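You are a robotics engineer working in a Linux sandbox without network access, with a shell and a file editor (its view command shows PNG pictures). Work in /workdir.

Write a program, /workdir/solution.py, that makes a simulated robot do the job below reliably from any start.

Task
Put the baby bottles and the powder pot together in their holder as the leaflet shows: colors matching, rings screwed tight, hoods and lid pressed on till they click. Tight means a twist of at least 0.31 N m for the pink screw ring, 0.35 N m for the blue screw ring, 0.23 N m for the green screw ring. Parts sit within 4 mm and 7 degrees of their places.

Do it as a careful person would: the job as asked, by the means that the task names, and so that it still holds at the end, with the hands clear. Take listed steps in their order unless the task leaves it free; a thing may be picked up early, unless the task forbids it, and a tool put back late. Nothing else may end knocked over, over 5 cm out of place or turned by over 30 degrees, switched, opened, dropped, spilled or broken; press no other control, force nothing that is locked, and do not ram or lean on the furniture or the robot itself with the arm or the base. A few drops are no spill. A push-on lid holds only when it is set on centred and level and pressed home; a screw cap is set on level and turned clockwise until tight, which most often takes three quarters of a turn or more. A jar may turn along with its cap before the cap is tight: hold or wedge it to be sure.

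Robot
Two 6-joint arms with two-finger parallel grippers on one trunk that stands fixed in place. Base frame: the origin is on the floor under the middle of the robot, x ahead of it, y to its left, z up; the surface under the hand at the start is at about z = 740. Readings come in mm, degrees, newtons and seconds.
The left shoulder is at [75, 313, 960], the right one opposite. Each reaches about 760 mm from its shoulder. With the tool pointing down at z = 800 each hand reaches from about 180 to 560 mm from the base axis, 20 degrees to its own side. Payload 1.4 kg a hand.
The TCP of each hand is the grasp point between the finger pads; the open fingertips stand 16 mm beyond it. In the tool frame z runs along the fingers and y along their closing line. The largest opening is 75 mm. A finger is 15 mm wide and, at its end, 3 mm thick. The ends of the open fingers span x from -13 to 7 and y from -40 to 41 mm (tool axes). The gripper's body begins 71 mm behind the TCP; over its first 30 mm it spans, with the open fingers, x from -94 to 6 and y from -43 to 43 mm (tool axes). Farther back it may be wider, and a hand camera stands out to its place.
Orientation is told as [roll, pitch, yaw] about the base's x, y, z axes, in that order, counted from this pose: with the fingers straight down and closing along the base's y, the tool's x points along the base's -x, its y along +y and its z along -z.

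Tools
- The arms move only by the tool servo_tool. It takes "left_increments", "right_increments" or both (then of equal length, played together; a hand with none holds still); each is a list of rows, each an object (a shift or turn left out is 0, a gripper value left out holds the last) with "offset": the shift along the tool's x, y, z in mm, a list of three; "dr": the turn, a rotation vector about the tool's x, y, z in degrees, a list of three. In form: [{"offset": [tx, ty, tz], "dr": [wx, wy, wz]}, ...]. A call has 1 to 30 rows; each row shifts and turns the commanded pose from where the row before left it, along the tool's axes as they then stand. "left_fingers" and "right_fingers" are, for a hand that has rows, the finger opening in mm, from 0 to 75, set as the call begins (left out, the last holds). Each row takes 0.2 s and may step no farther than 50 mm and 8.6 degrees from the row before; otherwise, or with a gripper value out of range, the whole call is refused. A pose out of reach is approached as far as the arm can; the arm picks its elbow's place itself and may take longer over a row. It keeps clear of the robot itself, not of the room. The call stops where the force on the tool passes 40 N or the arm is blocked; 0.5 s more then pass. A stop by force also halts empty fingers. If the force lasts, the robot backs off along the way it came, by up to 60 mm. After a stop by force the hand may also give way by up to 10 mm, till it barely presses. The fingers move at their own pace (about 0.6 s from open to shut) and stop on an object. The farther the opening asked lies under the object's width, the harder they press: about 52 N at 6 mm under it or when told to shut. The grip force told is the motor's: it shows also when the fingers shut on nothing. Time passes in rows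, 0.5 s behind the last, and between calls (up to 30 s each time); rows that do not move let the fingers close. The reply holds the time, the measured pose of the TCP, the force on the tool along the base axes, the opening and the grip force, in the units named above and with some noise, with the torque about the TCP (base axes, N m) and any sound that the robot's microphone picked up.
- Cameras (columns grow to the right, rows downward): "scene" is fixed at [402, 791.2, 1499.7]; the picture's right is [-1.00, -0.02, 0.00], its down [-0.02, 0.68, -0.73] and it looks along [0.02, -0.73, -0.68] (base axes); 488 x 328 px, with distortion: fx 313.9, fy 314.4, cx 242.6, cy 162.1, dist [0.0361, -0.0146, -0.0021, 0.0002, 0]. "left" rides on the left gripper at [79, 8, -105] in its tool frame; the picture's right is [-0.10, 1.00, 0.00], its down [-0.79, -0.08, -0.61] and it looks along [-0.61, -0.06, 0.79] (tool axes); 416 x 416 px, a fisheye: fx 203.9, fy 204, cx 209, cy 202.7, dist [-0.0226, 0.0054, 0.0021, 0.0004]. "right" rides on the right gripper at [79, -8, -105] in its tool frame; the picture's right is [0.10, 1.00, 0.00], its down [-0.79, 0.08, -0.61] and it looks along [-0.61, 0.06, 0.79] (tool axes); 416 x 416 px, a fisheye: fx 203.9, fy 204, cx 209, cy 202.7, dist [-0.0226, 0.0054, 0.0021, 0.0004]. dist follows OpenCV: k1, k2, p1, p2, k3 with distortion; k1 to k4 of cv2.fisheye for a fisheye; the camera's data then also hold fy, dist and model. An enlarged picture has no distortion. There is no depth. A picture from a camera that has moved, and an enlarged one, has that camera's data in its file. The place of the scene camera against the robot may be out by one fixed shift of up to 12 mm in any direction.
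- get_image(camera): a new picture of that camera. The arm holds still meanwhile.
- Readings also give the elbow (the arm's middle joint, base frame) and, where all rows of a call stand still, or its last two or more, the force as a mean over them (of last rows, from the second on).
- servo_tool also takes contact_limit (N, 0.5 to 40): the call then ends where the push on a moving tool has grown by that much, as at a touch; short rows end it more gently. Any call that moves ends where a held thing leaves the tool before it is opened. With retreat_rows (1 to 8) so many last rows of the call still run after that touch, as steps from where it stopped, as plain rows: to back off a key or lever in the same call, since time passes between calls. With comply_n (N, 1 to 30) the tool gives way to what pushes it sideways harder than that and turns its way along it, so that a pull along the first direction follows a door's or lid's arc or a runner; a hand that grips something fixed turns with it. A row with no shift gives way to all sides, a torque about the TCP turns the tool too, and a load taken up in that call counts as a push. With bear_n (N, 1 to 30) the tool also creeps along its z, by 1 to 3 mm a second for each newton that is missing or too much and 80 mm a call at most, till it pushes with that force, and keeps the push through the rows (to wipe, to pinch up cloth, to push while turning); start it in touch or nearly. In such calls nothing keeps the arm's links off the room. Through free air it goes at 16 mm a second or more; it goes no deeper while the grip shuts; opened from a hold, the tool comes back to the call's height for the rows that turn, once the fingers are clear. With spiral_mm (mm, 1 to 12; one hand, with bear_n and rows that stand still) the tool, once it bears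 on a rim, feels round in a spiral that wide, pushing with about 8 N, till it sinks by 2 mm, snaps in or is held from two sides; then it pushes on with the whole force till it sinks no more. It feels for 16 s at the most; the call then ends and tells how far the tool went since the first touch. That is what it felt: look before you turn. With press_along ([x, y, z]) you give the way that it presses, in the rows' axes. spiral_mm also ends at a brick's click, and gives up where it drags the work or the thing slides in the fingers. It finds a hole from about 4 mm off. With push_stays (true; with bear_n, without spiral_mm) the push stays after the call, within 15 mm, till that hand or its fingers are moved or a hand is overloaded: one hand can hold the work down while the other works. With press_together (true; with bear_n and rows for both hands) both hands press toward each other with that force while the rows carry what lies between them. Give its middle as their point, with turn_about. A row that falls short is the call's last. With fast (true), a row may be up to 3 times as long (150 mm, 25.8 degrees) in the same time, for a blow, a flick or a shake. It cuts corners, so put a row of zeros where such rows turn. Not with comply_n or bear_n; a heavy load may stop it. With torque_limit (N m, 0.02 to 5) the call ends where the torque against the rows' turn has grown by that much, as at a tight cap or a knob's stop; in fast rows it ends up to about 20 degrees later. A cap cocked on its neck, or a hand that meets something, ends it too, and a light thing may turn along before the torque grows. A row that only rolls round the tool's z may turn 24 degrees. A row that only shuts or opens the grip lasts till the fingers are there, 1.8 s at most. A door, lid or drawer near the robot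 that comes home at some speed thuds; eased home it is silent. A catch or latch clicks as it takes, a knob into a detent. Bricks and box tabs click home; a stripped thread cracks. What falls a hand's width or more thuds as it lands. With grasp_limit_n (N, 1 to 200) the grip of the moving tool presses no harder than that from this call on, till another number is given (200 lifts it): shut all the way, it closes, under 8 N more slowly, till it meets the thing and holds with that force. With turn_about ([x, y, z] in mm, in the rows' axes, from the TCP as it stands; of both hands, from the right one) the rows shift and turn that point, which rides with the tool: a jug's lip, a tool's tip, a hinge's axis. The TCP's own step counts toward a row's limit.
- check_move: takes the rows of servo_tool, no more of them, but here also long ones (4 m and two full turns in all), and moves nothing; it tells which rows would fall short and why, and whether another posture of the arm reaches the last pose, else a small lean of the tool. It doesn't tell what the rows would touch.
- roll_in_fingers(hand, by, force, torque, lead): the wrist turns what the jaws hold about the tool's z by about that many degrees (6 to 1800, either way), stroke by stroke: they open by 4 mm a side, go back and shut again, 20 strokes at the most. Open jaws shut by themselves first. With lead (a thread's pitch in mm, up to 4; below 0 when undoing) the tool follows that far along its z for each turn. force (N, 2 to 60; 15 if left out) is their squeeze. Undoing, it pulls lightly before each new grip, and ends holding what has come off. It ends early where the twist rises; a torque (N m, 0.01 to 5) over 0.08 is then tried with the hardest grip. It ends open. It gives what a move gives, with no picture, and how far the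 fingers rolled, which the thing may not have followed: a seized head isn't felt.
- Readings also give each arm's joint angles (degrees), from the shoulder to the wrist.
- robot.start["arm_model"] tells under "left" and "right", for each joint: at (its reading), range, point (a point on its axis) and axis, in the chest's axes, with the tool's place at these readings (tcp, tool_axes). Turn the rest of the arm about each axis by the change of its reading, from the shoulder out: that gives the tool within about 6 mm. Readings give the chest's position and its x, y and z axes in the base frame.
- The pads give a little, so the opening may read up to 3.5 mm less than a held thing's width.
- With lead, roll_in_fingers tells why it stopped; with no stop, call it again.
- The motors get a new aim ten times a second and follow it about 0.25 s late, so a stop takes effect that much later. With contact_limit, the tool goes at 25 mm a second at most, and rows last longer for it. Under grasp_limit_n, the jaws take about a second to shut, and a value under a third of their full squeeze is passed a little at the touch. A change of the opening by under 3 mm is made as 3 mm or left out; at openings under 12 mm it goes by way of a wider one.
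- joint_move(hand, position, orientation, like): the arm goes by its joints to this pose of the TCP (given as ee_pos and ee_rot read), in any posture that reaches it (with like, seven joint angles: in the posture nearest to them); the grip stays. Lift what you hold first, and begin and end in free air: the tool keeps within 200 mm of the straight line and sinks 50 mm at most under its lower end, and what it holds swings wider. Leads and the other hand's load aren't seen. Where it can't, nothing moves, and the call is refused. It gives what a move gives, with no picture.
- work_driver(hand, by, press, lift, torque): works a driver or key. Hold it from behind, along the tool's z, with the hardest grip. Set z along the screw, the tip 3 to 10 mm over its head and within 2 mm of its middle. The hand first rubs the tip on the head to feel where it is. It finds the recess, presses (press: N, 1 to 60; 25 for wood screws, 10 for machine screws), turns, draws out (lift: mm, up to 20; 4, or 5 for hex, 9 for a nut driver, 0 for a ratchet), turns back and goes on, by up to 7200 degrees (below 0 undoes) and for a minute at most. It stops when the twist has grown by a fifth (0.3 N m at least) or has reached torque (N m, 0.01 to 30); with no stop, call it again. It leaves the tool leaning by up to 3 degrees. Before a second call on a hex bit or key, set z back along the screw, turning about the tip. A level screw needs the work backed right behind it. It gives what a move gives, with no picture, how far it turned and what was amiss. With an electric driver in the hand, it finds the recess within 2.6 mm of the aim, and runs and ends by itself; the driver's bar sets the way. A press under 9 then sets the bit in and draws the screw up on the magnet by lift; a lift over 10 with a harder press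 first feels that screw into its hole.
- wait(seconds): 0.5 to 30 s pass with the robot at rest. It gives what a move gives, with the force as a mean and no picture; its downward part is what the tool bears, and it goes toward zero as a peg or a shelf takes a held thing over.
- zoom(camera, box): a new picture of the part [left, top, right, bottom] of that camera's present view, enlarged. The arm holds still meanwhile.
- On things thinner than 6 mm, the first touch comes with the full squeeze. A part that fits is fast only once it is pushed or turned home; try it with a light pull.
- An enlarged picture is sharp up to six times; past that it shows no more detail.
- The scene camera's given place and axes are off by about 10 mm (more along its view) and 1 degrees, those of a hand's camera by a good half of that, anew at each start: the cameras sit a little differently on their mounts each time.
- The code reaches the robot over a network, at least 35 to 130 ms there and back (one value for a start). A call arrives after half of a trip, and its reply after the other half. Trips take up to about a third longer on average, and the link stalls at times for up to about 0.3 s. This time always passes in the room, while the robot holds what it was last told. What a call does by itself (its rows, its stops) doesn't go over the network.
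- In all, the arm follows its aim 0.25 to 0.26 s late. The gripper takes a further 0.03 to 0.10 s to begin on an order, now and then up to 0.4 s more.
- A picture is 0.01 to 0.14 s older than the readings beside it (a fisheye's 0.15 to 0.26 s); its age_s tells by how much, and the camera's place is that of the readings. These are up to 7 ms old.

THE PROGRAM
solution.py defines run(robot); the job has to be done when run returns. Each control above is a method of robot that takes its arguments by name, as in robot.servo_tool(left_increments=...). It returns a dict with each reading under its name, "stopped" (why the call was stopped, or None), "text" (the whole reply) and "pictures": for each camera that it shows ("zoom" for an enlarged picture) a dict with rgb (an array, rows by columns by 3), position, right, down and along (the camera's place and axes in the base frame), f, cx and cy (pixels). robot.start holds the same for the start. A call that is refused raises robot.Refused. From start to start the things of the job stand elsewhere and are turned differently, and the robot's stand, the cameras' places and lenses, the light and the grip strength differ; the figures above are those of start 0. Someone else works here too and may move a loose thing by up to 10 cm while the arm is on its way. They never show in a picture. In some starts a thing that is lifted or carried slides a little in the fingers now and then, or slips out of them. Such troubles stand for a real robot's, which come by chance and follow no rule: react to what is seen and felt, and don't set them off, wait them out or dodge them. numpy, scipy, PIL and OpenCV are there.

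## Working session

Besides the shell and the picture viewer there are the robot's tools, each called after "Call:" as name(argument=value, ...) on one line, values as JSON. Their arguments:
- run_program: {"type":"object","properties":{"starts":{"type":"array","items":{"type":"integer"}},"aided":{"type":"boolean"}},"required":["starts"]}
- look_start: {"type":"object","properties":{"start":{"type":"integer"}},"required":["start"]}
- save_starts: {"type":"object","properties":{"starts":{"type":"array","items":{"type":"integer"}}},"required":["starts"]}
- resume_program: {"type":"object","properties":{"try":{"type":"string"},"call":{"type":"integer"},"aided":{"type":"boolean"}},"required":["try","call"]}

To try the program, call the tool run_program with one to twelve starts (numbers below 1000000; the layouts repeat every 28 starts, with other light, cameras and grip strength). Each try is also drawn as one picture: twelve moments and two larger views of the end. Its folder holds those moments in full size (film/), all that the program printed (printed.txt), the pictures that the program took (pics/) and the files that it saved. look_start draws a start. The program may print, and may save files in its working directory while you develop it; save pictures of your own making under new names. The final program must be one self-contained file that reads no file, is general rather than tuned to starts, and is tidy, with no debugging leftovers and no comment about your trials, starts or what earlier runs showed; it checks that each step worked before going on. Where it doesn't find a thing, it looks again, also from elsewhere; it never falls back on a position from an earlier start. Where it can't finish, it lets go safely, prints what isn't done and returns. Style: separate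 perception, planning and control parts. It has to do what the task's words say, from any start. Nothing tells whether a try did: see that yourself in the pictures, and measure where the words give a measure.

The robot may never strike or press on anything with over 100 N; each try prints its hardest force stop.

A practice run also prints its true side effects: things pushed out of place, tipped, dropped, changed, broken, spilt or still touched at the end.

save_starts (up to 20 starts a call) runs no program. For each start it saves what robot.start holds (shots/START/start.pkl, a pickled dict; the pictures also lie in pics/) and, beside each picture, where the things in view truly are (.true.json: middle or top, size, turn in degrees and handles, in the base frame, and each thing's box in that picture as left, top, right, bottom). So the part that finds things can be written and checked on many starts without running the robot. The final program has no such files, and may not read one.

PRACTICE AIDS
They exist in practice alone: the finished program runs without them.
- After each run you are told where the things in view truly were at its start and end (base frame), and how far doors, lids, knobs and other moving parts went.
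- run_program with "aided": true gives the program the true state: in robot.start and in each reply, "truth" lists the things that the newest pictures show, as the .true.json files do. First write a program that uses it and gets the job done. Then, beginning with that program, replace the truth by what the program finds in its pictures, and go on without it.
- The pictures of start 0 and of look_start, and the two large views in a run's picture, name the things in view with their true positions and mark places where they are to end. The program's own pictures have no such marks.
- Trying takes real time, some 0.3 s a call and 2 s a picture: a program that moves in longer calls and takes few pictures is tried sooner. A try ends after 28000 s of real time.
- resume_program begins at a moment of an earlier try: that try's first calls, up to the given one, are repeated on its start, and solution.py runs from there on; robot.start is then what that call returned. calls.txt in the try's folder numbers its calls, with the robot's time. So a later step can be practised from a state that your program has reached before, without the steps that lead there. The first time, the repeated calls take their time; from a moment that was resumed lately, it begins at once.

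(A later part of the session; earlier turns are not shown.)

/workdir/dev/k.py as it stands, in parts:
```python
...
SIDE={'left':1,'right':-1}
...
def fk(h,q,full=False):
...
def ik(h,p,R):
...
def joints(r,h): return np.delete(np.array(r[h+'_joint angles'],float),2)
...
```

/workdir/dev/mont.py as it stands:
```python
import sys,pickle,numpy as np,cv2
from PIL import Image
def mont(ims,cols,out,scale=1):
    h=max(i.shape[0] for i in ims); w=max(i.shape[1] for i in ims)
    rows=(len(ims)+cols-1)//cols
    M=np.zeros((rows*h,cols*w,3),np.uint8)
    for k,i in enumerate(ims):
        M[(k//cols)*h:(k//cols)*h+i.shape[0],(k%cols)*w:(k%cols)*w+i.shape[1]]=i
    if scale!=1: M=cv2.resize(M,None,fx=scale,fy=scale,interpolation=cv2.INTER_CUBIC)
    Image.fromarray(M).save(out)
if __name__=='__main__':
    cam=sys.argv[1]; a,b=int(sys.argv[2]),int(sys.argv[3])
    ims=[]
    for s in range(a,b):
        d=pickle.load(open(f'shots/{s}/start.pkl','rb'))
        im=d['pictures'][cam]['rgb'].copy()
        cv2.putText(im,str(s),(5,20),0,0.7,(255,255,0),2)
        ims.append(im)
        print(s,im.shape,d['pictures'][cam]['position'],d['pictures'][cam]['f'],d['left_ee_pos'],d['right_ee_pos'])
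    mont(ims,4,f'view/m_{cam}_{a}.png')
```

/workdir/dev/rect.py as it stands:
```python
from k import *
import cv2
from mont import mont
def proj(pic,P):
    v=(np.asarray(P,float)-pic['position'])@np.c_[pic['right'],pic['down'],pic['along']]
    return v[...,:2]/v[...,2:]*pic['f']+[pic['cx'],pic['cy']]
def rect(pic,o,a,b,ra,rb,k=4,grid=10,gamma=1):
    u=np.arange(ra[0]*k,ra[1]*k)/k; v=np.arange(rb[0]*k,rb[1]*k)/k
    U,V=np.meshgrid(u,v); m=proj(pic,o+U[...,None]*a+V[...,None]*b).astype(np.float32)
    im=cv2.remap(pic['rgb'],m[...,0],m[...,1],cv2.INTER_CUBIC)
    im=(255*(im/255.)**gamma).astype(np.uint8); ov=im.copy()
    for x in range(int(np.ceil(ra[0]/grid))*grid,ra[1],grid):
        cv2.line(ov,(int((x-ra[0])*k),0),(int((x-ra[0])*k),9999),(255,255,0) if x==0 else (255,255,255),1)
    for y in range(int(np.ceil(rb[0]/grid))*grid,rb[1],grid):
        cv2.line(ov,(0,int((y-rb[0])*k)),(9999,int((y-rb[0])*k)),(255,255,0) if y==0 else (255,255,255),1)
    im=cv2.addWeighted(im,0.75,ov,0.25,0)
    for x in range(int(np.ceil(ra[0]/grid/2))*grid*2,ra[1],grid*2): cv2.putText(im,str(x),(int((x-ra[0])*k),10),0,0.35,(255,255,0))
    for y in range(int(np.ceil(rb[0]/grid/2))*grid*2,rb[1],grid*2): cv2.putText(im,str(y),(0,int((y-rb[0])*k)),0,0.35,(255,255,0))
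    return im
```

Call:
run_program(starts=[20,8,2], aided=true)

```text
start 20: the program ran to its end; ended at 141 s after 198 calls; force stops 0; side effects: none; picture: runs/008_start20/film.png
truly, at the start (base frame, mm): bottle holder middle [393.0, -203.0, 757.0], turned -89.0 degrees; pink baby bottle middle [376.0, 174.0, 796.0], turned -142.0 degrees; vent tube middle [565.0, -282.0, 752.0], turned -114.0 degrees; rubber teat middle [244.0, -109.0, 758.0], turned 109.0 degrees; blue baby bottle middle [345.0, 16.0, 796.0], turned -98.0 degrees; vent tube middle [441.0, -524.0, 756.0], turned -123.0 degrees; rubber teat middle [389.0, -434.0, 758.0], turned 12.0 degrees; green baby bottle middle [290.0, 112.0, 796.0], turned -101.0 degrees; vent tube middle [564.0, -497.0, 752.0], turned -172.0 degrees; rubber teat middle [321.0, -574.0, 758.0], turned -122.0 degrees; milk powder pot middle [515.0, -174.0, 770.0], turned 19.0 degrees; pink screw ring middle [595.0, -593.0, 751.0], turned 151.0 degrees; pink bottle hood middle [523.0, 172.0, 762.0], turned -131.0 degrees; blue screw ring middle [308.0, -444.0, 751.0], turned 37.0 degrees; blue bottle hood middle [266.0, 12.0, 762.0], turned -115.0 degrees; green screw ring middle [272.0, -333.0, 751.0], turned 86.0 degrees
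truly, at the end (base frame, mm): bottle holder middle [393.0, -203.0, 757.0], turned -89.0 degrees; pink baby bottle middle [376.0, 174.0, 796.0], turned -142.0 degrees; vent tube middle [565.0, -282.0, 752.0], turned -114.0 degrees; rubber teat middle [244.0, -109.0, 758.0], turned 109.0 degrees; blue baby bottle middle [345.0, 16.0, 796.0], turned -98.0 degrees; vent tube middle [441.0, -524.0, 756.0], turned -123.0 degrees; rubber teat middle [389.0, -434.0, 758.0], turned 12.0 degrees; green baby bottle middle [290.0, 112.0, 796.0], turned -101.0 degrees; vent tube middle [564.0, -497.0, 752.0], turned -172.0 degrees; rubber teat middle [321.0, -574.0, 758.0], turned -122.0 degrees; milk powder pot middle [515.0, -174.0, 770.0], turned 19.0 degrees; pink screw ring middle [595.0, -593.0, 751.0], turned 151.0 degrees; pink bottle hood middle [523.0, 172.0, 762.0], turned -131.0 degrees; blue screw ring middle [308.0, -444.0, 751.0], turned 37.0 degrees; blue bottle hood middle [266.0, 12.0, 762.0], turned -115.0 degrees; green screw ring middle [272.0, -333.0, 751.0], turned 86.0 degrees

start 8: the program ran to its end; ended at 147 s after 198 calls; force stops 0; side effects: none; picture: runs/008_start8/film.png
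truly, at the start (base frame, mm): bottle holder middle [410.0, -128.0, 757.0], turned -88.0 degrees; pink baby bottle middle [434.0, 183.0, 796.0], turned 178.0 degrees; vent tube middle [469.0, -521.0, 756.0], turned -96.0 degrees; rubber teat middle [320.0, -58.0, 758.0], turned -122.0 degrees; blue baby bottle middle [537.0, 233.0, 796.0], turned -177.0 degrees; vent tube middle [230.0, -509.0, 752.0], turned 8.0 degrees; rubber teat middle [234.0, -235.0, 758.0], turned -69.0 degrees; green baby bottle middle [521.0, -50.0, 796.0], turned -141.0 degrees; vent tube middle [356.0, -355.0, 752.0], turned 36.0 degrees; rubber teat middle [316.0, -495.0, 758.0], turned 90.0 degrees; milk powder pot middle [581.0, 99.0, 770.0], turned 103.0 degrees; pink screw ring middle [306.0, -151.0, 751.0], turned -19.0 degrees; pink bottle hood middle [420.0, 97.0, 762.0], turned -115.0 degrees; blue screw ring middle [310.0, -242.0, 751.0], turned -157.0 degrees; blue bottle hood middle [294.0, 125.0, 762.0], turned -166.0 degrees; green screw ring middle [267.0, -391.0, 751.0], turned -53.0 degrees
truly, at the end (base frame, mm): bottle holder middle [410.0, -128.0, 757.0], turned -88.0 degrees; pink baby bottle middle [434.0, 183.0, 796.0], turned 178.0 degrees; vent tube middle [469.0, -521.0, 756.0], turned -96.0 degrees; rubber teat middle [320.0, -58.0, 758.0], turned -122.0 degrees; blue baby bottle middle [537.0, 233.0, 796.0], turned -177.0 degrees; vent tube middle [230.0, -509.0, 752.0], turned 8.0 degrees; rubber teat middle [234.0, -235.0, 758.0], turned -69.0 degrees; green baby bottle middle [521.0, -50.0, 796.0], turned -141.0 degrees; vent tube middle [356.0, -355.0, 752.0], turned 36.0 degrees; rubber teat middle [316.0, -495.0, 758.0], turned 90.0 degrees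; milk powder pot middle [581.0, 99.0, 770.0], turned 103.0 degrees; pink screw ring middle [306.0, -151.0, 751.0], turned -19.0 degrees; pink bottle hood middle [420.0, 97.0, 762.0], turned -115.0 degrees; blue screw ring middle [310.0, -242.0, 751.0], turned -157.0 degrees; blue bottle hood middle [294.0, 125.0, 762.0], turned -166.0 degrees; green screw ring middle [267.0, -391.0, 751.0], turned -53.0 degrees

start 2: the program ran to its end; ended at 140 s after 198 calls; force stops 0; side effects: none; picture: runs/008_start2/film.png
truly, at the start (base frame, mm): bottle holder middle [460.0, 12.0, 757.0], turned -89.0 degrees; pink baby bottle middle [360.0, 172.0, 796.0], turned 95.0 degrees; vent tube middle [591.0, -400.0, 752.0], turned 7.0 degrees; rubber teat middle [557.0, -181.0, 758.0], turned -104.0 degrees; blue baby bottle middle [352.0, -50.0, 796.0], turned 70.0 degrees; vent tube middle [459.0, -330.0, 752.0], turned -79.0 degrees; rubber teat middle [334.0, -320.0, 758.0], turned -177.0 degrees; green baby bottle middle [553.0, 429.0, 796.0], turned -143.0 degrees; vent tube middle [385.0, -177.0, 752.0], turned 57.0 degrees; rubber teat middle [294.0, -132.0, 758.0], turned -20.0 degrees; milk powder pot middle [477.0, 237.0, 770.0], turned -9.0 degrees; pink screw ring middle [581.0, -41.0, 751.0], turned -2.0 degrees; pink bottle hood middle [331.0, 439.0, 762.0], turned -29.0 degrees; blue screw ring middle [328.0, -237.0, 751.0], turned -63.0 degrees; blue bottle hood middle [322.0, 247.0, 762.0], turned 16.0 degrees; green screw ring middle [453.0, -429.0, 751.0], turned -172.0 degrees
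truly, at the end (base frame, mm): bottle holder middle [460.0, 12.0, 757.0], turned -89.0 degrees; pink baby bottle middle [360.0, 172.0, 796.0], turned 95.0 degrees; vent tube middle [591.0, -400.0, 752.0], turned 7.0 degrees; rubber teat middle [557.0, -181.0, 758.0], turned -104.0 degrees; blue baby bottle middle [352.0, -50.0, 796.0], turned 70.0 degrees; vent tube middle [459.0, -330.0, 752.0], turned -79.0 degrees; rubber teat middle [334.0, -320.0, 758.0], turned -177.0 degrees; green baby bottle middle [553.0, 429.0, 796.0], turned -143.0 degrees; vent tube middle [385.0, -177.0, 752.0], turned 57.0 degrees; rubber teat middle [294.0, -132.0, 758.0], turned -20.0 degrees; milk powder pot middle [477.0, 237.0, 770.0], turned -9.0 degrees; pink screw ring middle [581.0, -41.0, 751.0], turned -2.0 degrees; pink bottle hood middle [331.0, 439.0, 762.0], turned -29.0 degrees; blue screw ring middle [328.0, -237.0, 751.0], turned -63.0 degrees; blue bottle hood middle [322.0, 247.0, 762.0], turned 16.0 degrees; green screw ring middle [453.0, -429.0, 751.0], turned -172.0 degrees
```

```bash
ls -la --time-style=full-iso /workdir/runs/*/log.pkl /workdir/runs/*/solution.py
```

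```text
-rw-r--r-- 1 agent agent      318 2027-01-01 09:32:15.368843826 +0000 /workdir/runs/004_start1/solution.py
-rw-r--r-- 1 agent agent     4697 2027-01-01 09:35:03.494166195 +0000 /workdir/runs/005_start20/solution.py
-rw-r--r-- 1 agent agent 13021665 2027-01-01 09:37:14.588660597 +0000 /workdir/runs/006_start1/log.pkl
-rw-r--r-- 1 agent agent     6368 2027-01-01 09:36:53.824294749 +0000 /workdir/runs/006_start1/solution.py
-rw-r--r-- 1 agent agent  3629556 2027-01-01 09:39:19.717766333 +0000 /workdir/runs/007_start20/log.pkl
-rw-r--r-- 1 agent agent     6637 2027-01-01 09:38:49.026173792 +0000 /workdir/runs/007_start20/solution.py
-rw-r--r-- 1 agent agent 69081804 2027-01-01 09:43:02.284673305 +0000 /workdir/runs/008_start2/log.pkl
-rw-r--r-- 1 agent agent     7355 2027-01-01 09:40:35.051779573 +0000 /workdir/runs/008_start2/solution.py
-rw-r--r-- 1 agent agent 69081919 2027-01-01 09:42:55.604673061 +0000 /workdir/runs/008_start20/log.pkl
-rw-r--r-- 1 agent agent     7355 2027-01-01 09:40:34.457498058 +0000 /workdir/runs/008_start20/solution.py
-rw-r--r-- 1 agent agent 69081845 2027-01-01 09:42:57.244673121 +0000 /workdir/runs/008_start8/log.pkl
-rw-r--r-- 1 agent agent     7355 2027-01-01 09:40:34.872835003 +0000 /workdir/runs/008_start8/solution.py
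```

```bash
cd /workdir/dev; df -h /workdir | tail -1; cat > fr.py <<'E'
from k import *
import cv2
from mont import mont
def plot(xs,ys,title,cols=None,w=320,h=220):
    im=np.full((h,w,3),255,np.uint8); xs=np.array(xs);ys=np.array(ys)
    x0,x1,y0,y1=xs.min(),xs.max(),min(ys.min(),0),max(ys.max(),0)
    P=lambda x,y:(int(10+(x-x0)/(x1-x0+1e-9)*(w-20)),int(h-10-(y-y0)/(y1-y0+1e-9)*(h-30)))
    cv2.line(im,P(x0,0),P(x1,0),(200,200,200))
    for i,(x,y) in enumerate(zip(xs,ys)): cv2.circle(im,P(x,y),2,cols[i] if cols is not None else (0,0,0),-1)
    cv2.putText(im,'%s x%.1f..%.1f y%.2f..%.2f'%(title,x0,x1,y0,y1),(3,12),0,0.4,(0,0,0)); cv2.rectangle(im,(0,0),(w-1,h-1),(0,0,0))
    return im
def grav(h,q):
    p,R,O,A=fk(h,q,True)
    pts=[(O[1]+O[2])/2,(O[2]+O[3])/2,O[3],O[4],p+R@[-44,0,-100]]; m=[1.4,1.0,0.45,0.4,0.8]; first=[1,2,3,4,5]
    return np.array([sum(np.cross(pts[i]-O[j],[0,0,-9.81e-3*m[i]])@A[j] for i in range(5) if first[i]>=j) for j in range(6)])
if __name__=='__main__':
  ims=[]
  for s in (20,8,2):
    L=pickle.load(open(f'../runs/008_start{s}/log.pkl','rb'))
    for h in SIDE:
        l=[x for x in L if x['cam']==h]
        qc=np.array([ik(h,*x['cmd'][h]) for x in l]); qr=np.array([joints(x['r'],h) for x in l]); G=np.array([grav(h,q) for q in qr])
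        d=np.diff(qr,axis=0); e=(qc-qr)[1:]
        for j in range(6):
            ims.append(plot(G[1:,j] if j in(1,2,3,4) else qr[1:,j],e[:,j],f'{s}{h[0]} j{j+1}',[(255,0,0) if x>.15 else (0,0,255) if x<-.15 else (0,200,0) for x in d[:,j]]))
  mont(ims,6,'../view/a.png')
E
python3 fr.py; python3 - <<'E'
from rect import *
L=pickle.load(open('../runs/006_start1/log.pkl','rb'))
import json
from PIL import Image
def load(run,n):
    d=json.load(open(f'../runs/{run}/pics/{n:03d}_zoom.json')); d={k:np.array(v) if isinstance(v,list) else v for k,v in d.items()}; d['rgb']=np.array(Image.open(f'../runs/{run}/pics/{n:03d}_zoom.png').convert('RGB')); return d
E
```

```text
/dev/vda        252G  1.8G   80G   3% /
```

View /workdir/view/a.png

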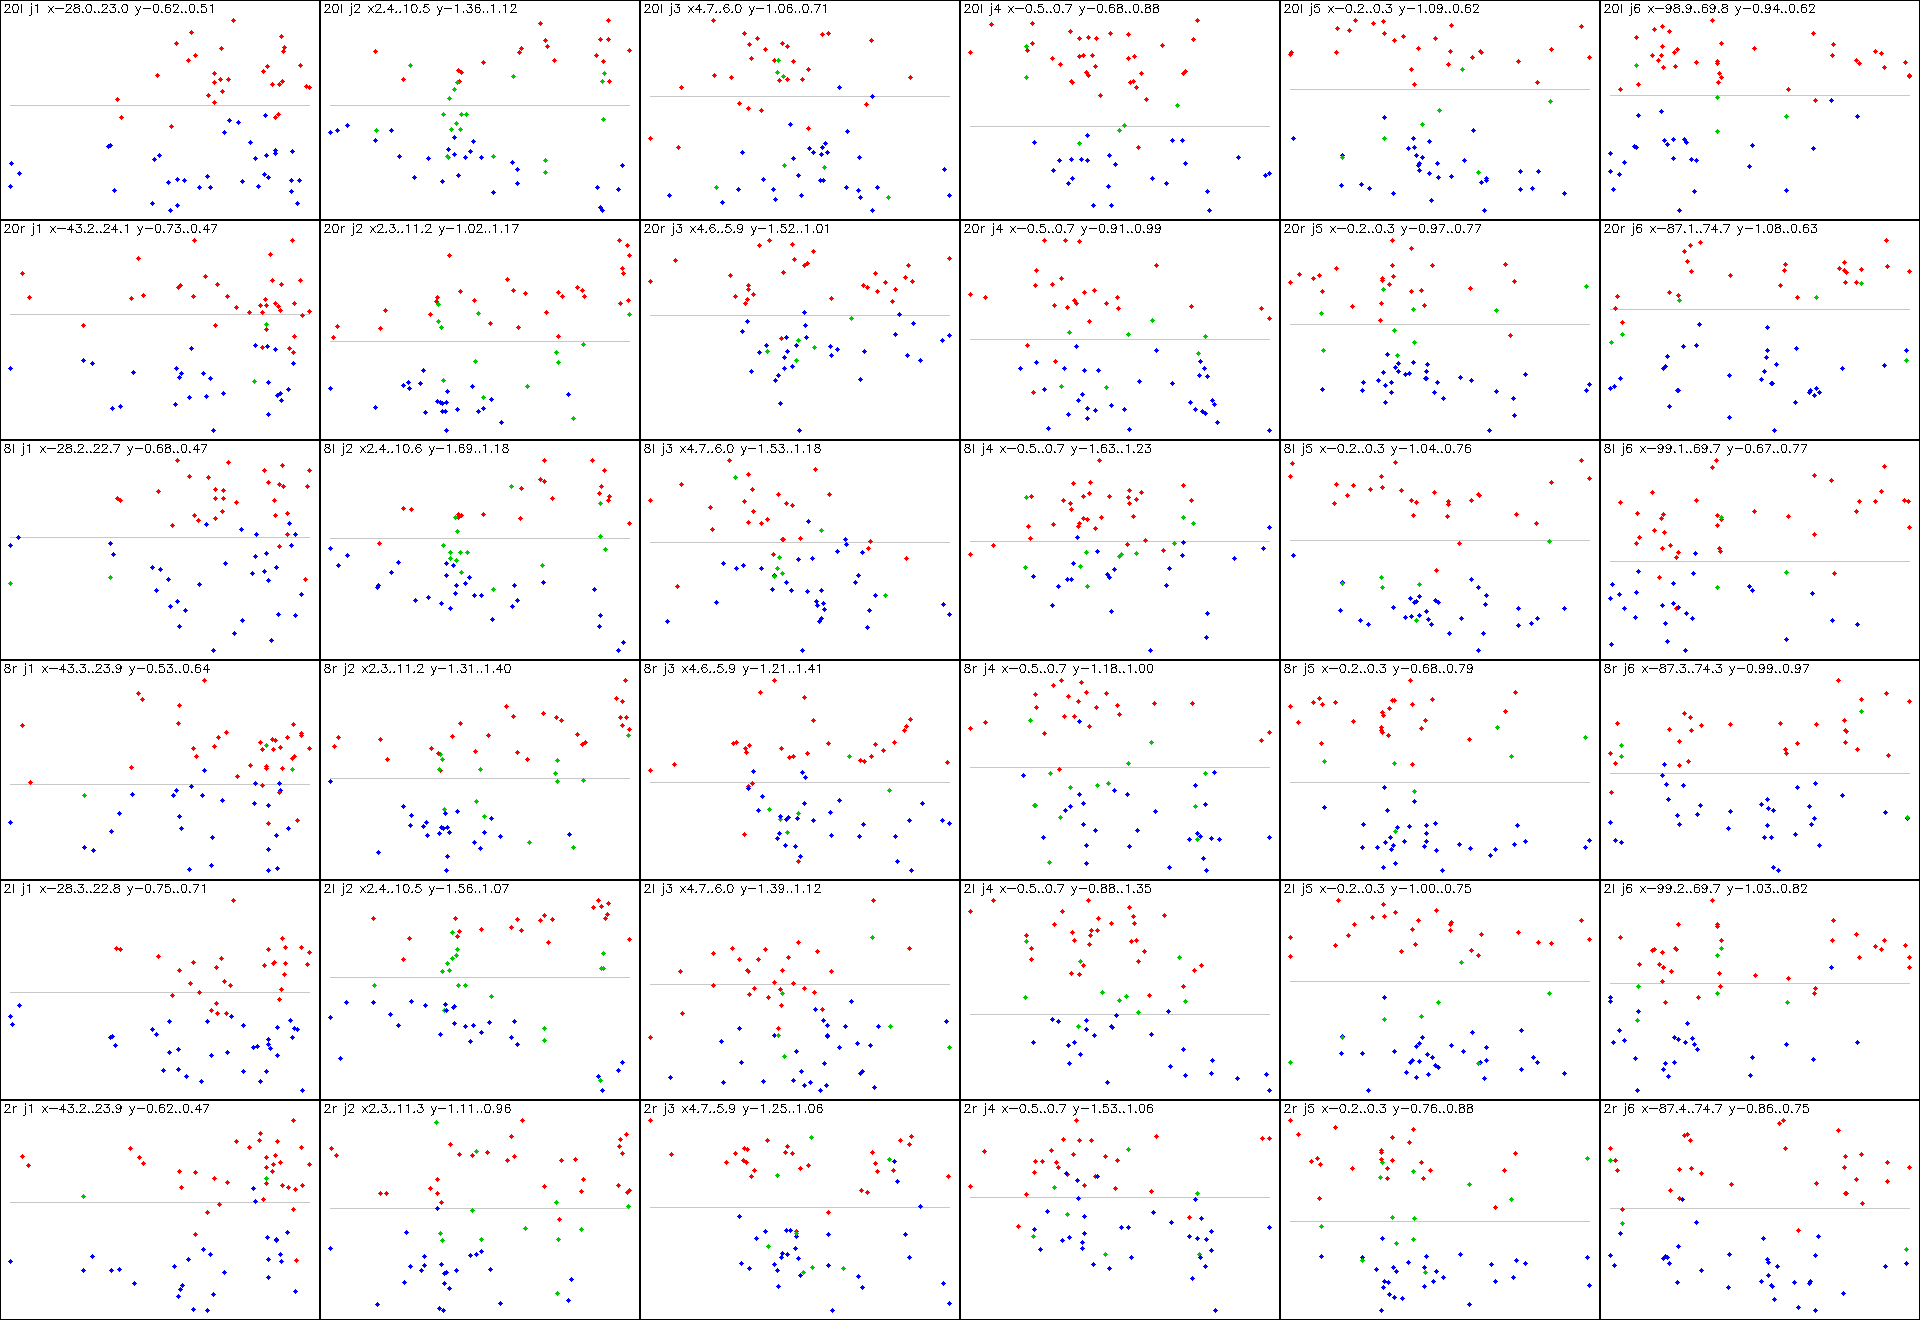

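```bash
cd /workdir/dev; cat > prof.py <<'E'
from rect import *
import json
from PIL import Image
def load(run,n):
    d=json.load(open(f'../runs/{run}/pics/{n:03d}_zoom.json')); d={k:np.array(v) if isinstance(v,list) else v for k,v in d.items()}; d['rgb']=np.array(Image.open(f'../runs/{run}/pics/{n:03d}_zoom.png').convert('RGB')); return d
def side(pic,o,ra,rb,k):
    o=np.array(o,float); v=o-pic['position']; a=np.cross(v,Z); a/=np.linalg.norm(a)
    print('elev',np.degrees(np.arcsin(-v[2]/np.linalg.norm(v))))
    return rect(pic,o,a,-Z,ra,rb,k=k,grid=5,gamma=.6)
if __name__=='__main__':
    L=pickle.load(open('../runs/006_start1/log.pkl','rb'))
    A,B,C=[load('004_start1',n) for n in (6,7,8)]
    ims=[side(A,[601,-70,740],(-40,40),(-135,10),7),side(B,[376,-79,740],(-30,30),(-60,10),10),side(B,[317,-151,740],(-35,35),(-55,15),9)]
    mont(ims,3,'../view/a.png')
    ims=[side(C,[438,354,740],(-40,40),(-90,10),8),side(A,[484,-150,740],(-45,45),(-70,20),7),side(A,[631,-349,756],(-70,30),(-50,20),6)]
    mont(ims,3,'../view/b.png')
E
python3 prof.py
```

```text
elev 18.35791303742704
elev 20.37971730303887
elev 19.58347012076391
elev 28.911843777893786
elev 18.340049071450476
elev 14.390655481609725
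```

View /workdir/view/a.png

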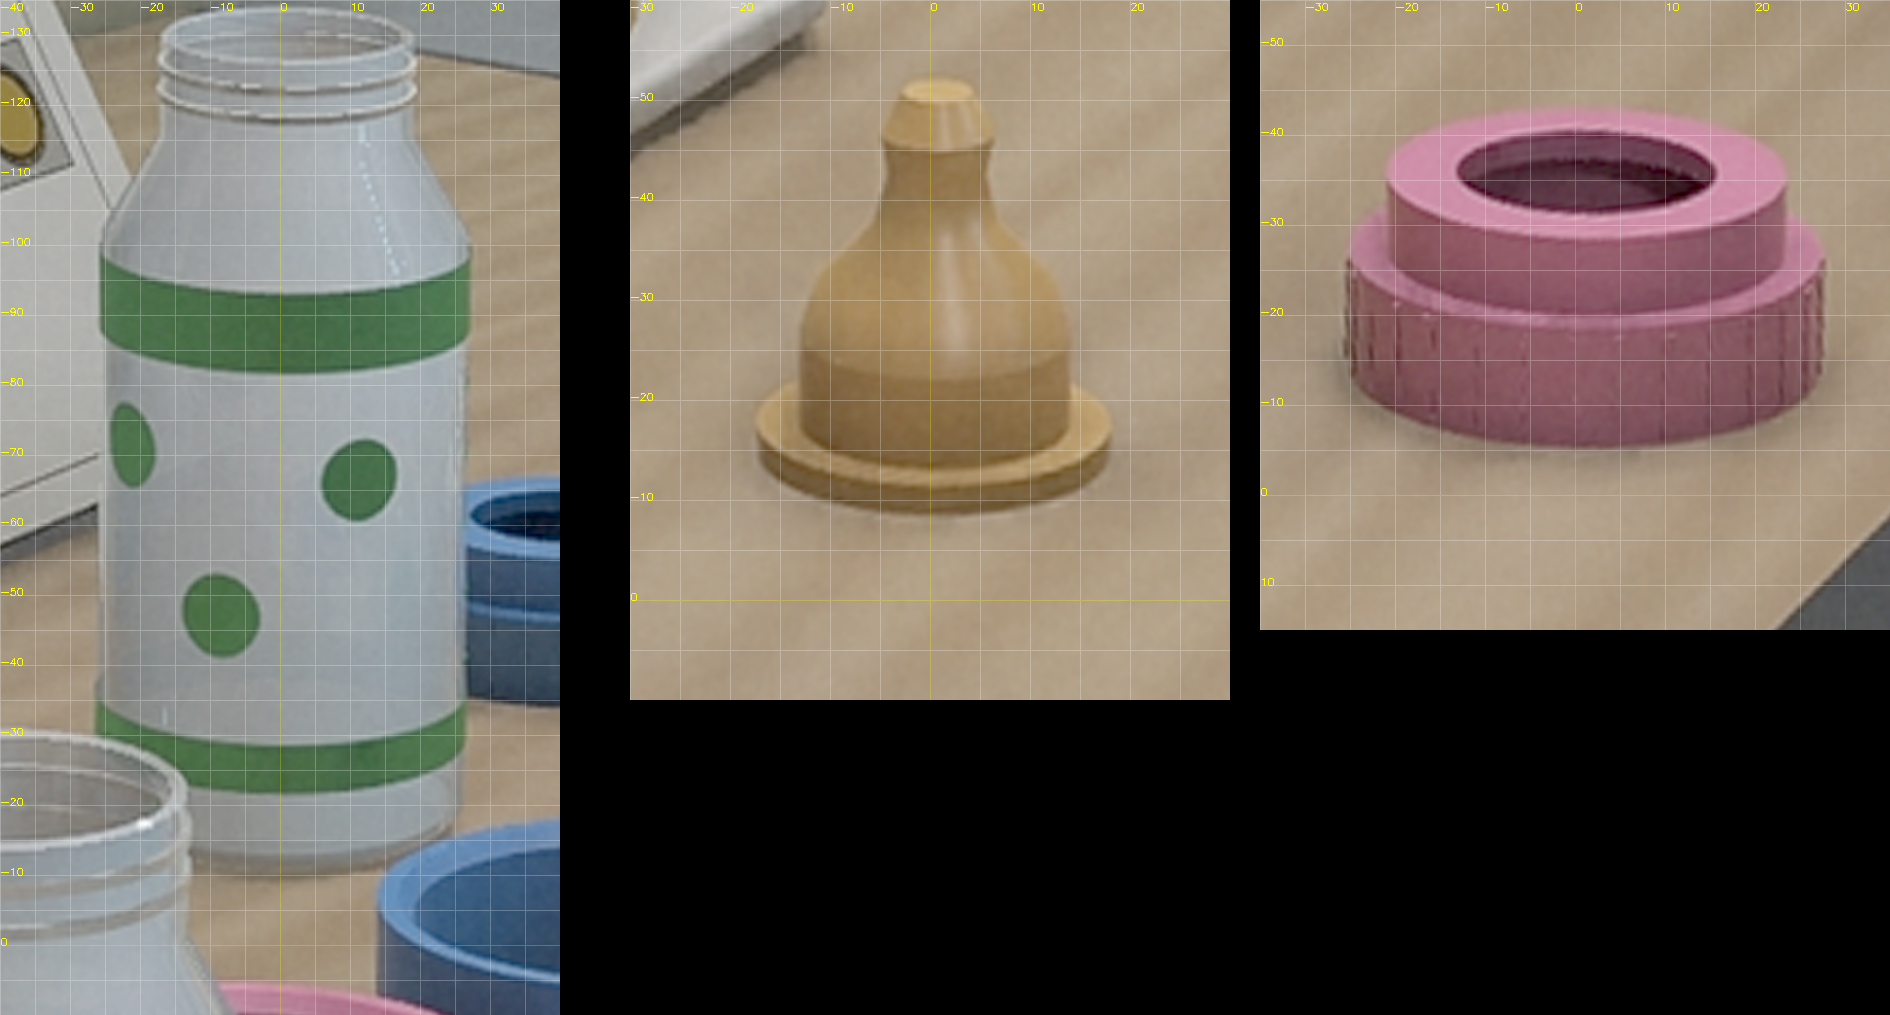

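View /workdir/view/b.png

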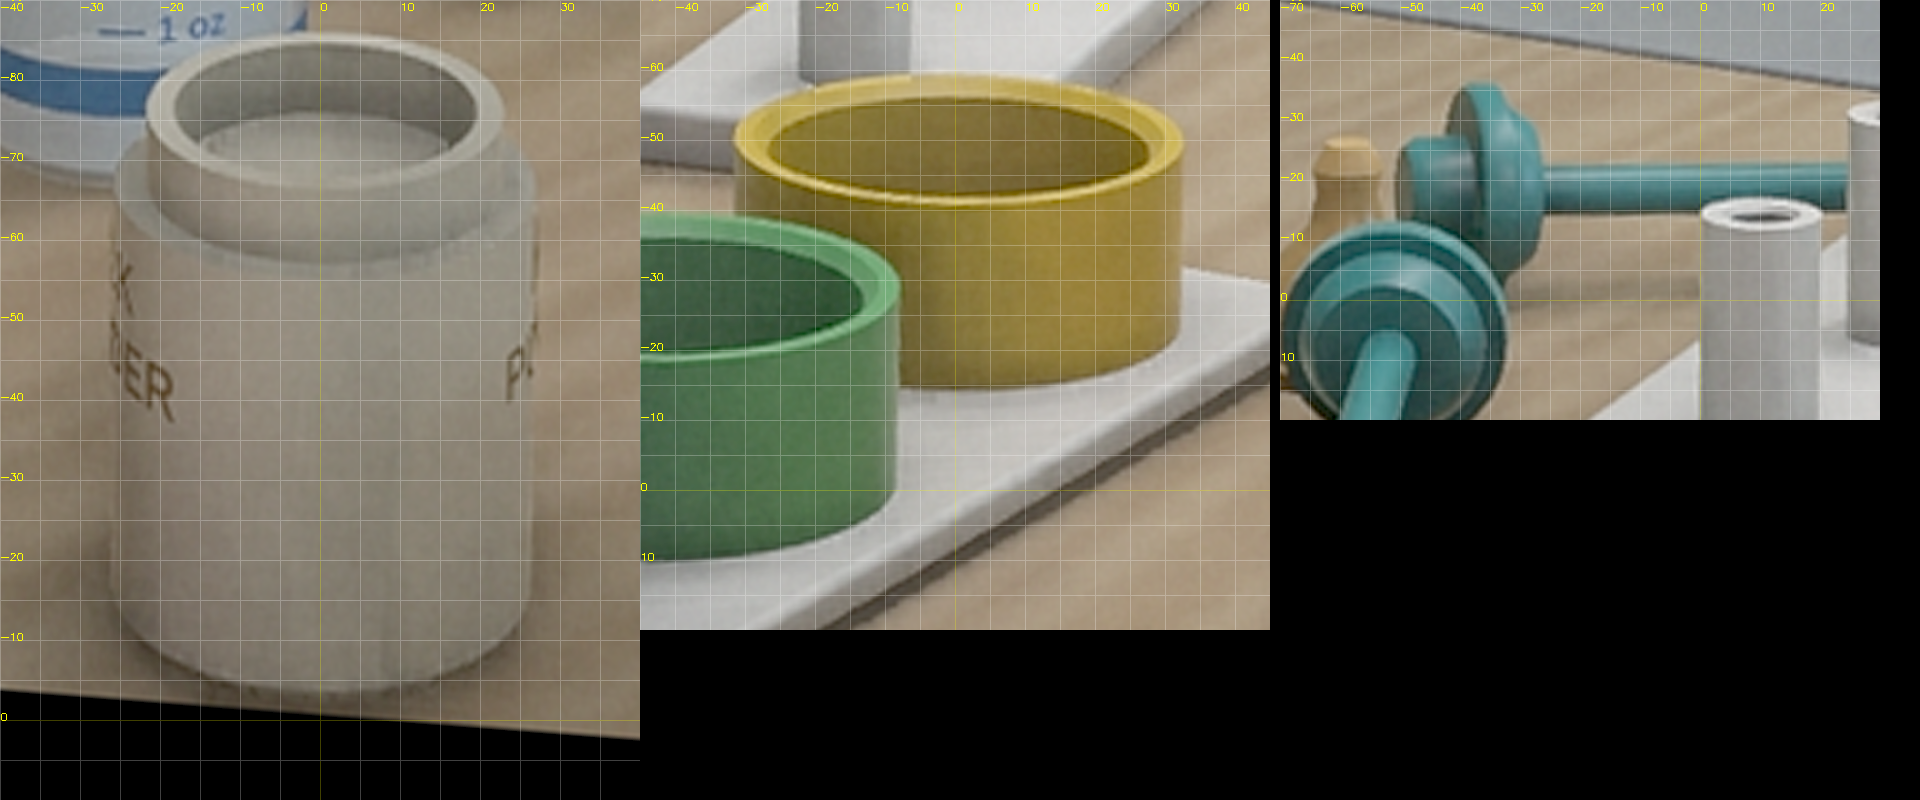

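```bash
cd /workdir/dev; cat > col.py <<'E'
from k import *
import cv2
from mont import mont
ims=[];ims2=[]
for s in range(0,24):
    d=pickle.load(open(f'../shots/{s}/start.pkl','rb'))
    h='left' if s%2 else 'right'
    rgb=d['pictures'][h]['rgb']; f=cv2.GaussianBlur(rgb.astype(np.float32),(0,0),.8)+4
    u=np.log(f[...,0]/f[...,1]); v=np.log(f[...,2]/f[...,1]); L=f.mean(2)
    m=(u>0.08)&(u<0.45)&(v<-0.15)&(v>-.7)&(L>70)
    w=np.median(f[m],axis=0); print(s,h,w,np.median(u[m]),np.median(v[m]),'dark',np.median(f[380:400,190:230].reshape(-1,3),axis=0))
    im=np.zeros((320,320,3),np.uint8); k=L>25
    x=np.clip(160+(u[k]-np.median(u[m]))*95+50,0,319).astype(int); y=np.clip(160-(v[k]-np.median(v[m]))*95,0,319).astype(int)
    im[y,x]=np.clip(f[k]*1.3,0,255)
    for g in np.arange(-2,1.6,.5): 
        cv2.line(im,(int(210+g*95),0),(int(210+g*95),5),(255,255,255)); cv2.line(im,(0,int(160+g*95)),(5,int(160+g*95)),(255,255,255))
    ims.append(im); ims2.append(cv2.resize(rgb,(320,320),interpolation=cv2.INTER_AREA))
mont(ims,6,'../view/a.png');mont(ims2,6,'../view/b.png')
E
python3 col.py
```

```text
0 right [202.58 166.82 117.13] 0.22962835 -0.3384425 dark [61.05 64.25 67.24]
1 left [134.05 119.21  95.08] 0.11133249 -0.21930732 dark [44.07 52.49 58.22]
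2 right [140.96 121.85  90.26] 0.14281902 -0.29346734 dark [45.05 50.98 52.9 ]
3 left [115.14  90.31  64.71] 0.23274827 -0.33291972 dark [28.7  27.88 27.21]
4 right [133.44 108.84  76.78] 0.19731405 -0.34846202 dark [43.56 43.54 41.97]
5 left [181.7  152.09 110.8 ] 0.17810653 -0.31403822 dark [35.17 43.64 49.21]
6 right [134.49 110.92  87.6 ] 0.18794495 -0.22983101 dark [40.13 42.88 45.52]
7 left [164.39 135.25  99.48] 0.21860829 -0.30829504 dark [35.12 34.33 32.85]
8 right [137.99 117.06  85.93] 0.18369643 -0.3072852 dark [56.52 56.62 56.45]
9 left [195.12 166.97 121.94] 0.154556 -0.3117687 dark [39.62 45.76 47.17]
10 right [176.63 150.28 108.32] 0.15953335 -0.32067293 dark [44.15 47.3  49.77]
11 left [147.41 124.83  95.72] 0.16325358 -0.26775217 dark [41.34 43.91 46.84]
12 right [156.56 124.92  87.07] 0.21517181 -0.3515489 dark [37.89 40.28 40.81]
13 left [171.55 147.78 118.89] 0.14906247 -0.21227844 dark [50.63 55.61 60.09]
14 right [155.41 130.64 103.31] 0.17184478 -0.22996286 dark [34.41 33.7  35.2 ]
15 left [156.7  127.13  89.5 ] 0.22178814 -0.345736 dark [56.94 57.21 57.29]
16 right [165.03 140.34 105.7 ] 0.15635844 -0.27769664 dark [42.18 46.74 48.93]
17 left [147.94 126.36  97.38] 0.15133087 -0.2540241 dark [55.72 59.96 62.16]
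18 right [186.75 153.63 121.48] 0.18685636 -0.23828153 dark [56.44 57.23 59.7 ]
19 left [110.94  96.97  70.8 ] 0.12585843 -0.2954686 dark [34.75 46.74 51.2 ]
20 right [164.74 144.62 110.7 ] 0.13406937 -0.266034 dark [42.35 49.05 53.33]
21 left [134.68 107.17  79.29] 0.23482767 -0.31789348 dark [39.2  38.56 39.08]
22 right [130.9  106.68  78.03] 0.22382915 -0.31432262 dark [47.15 45.55 44.71]
23 left [136.44 112.44  81.67] 0.1875017 -0.31586748 dark [40.65 43.68 44.35]
```

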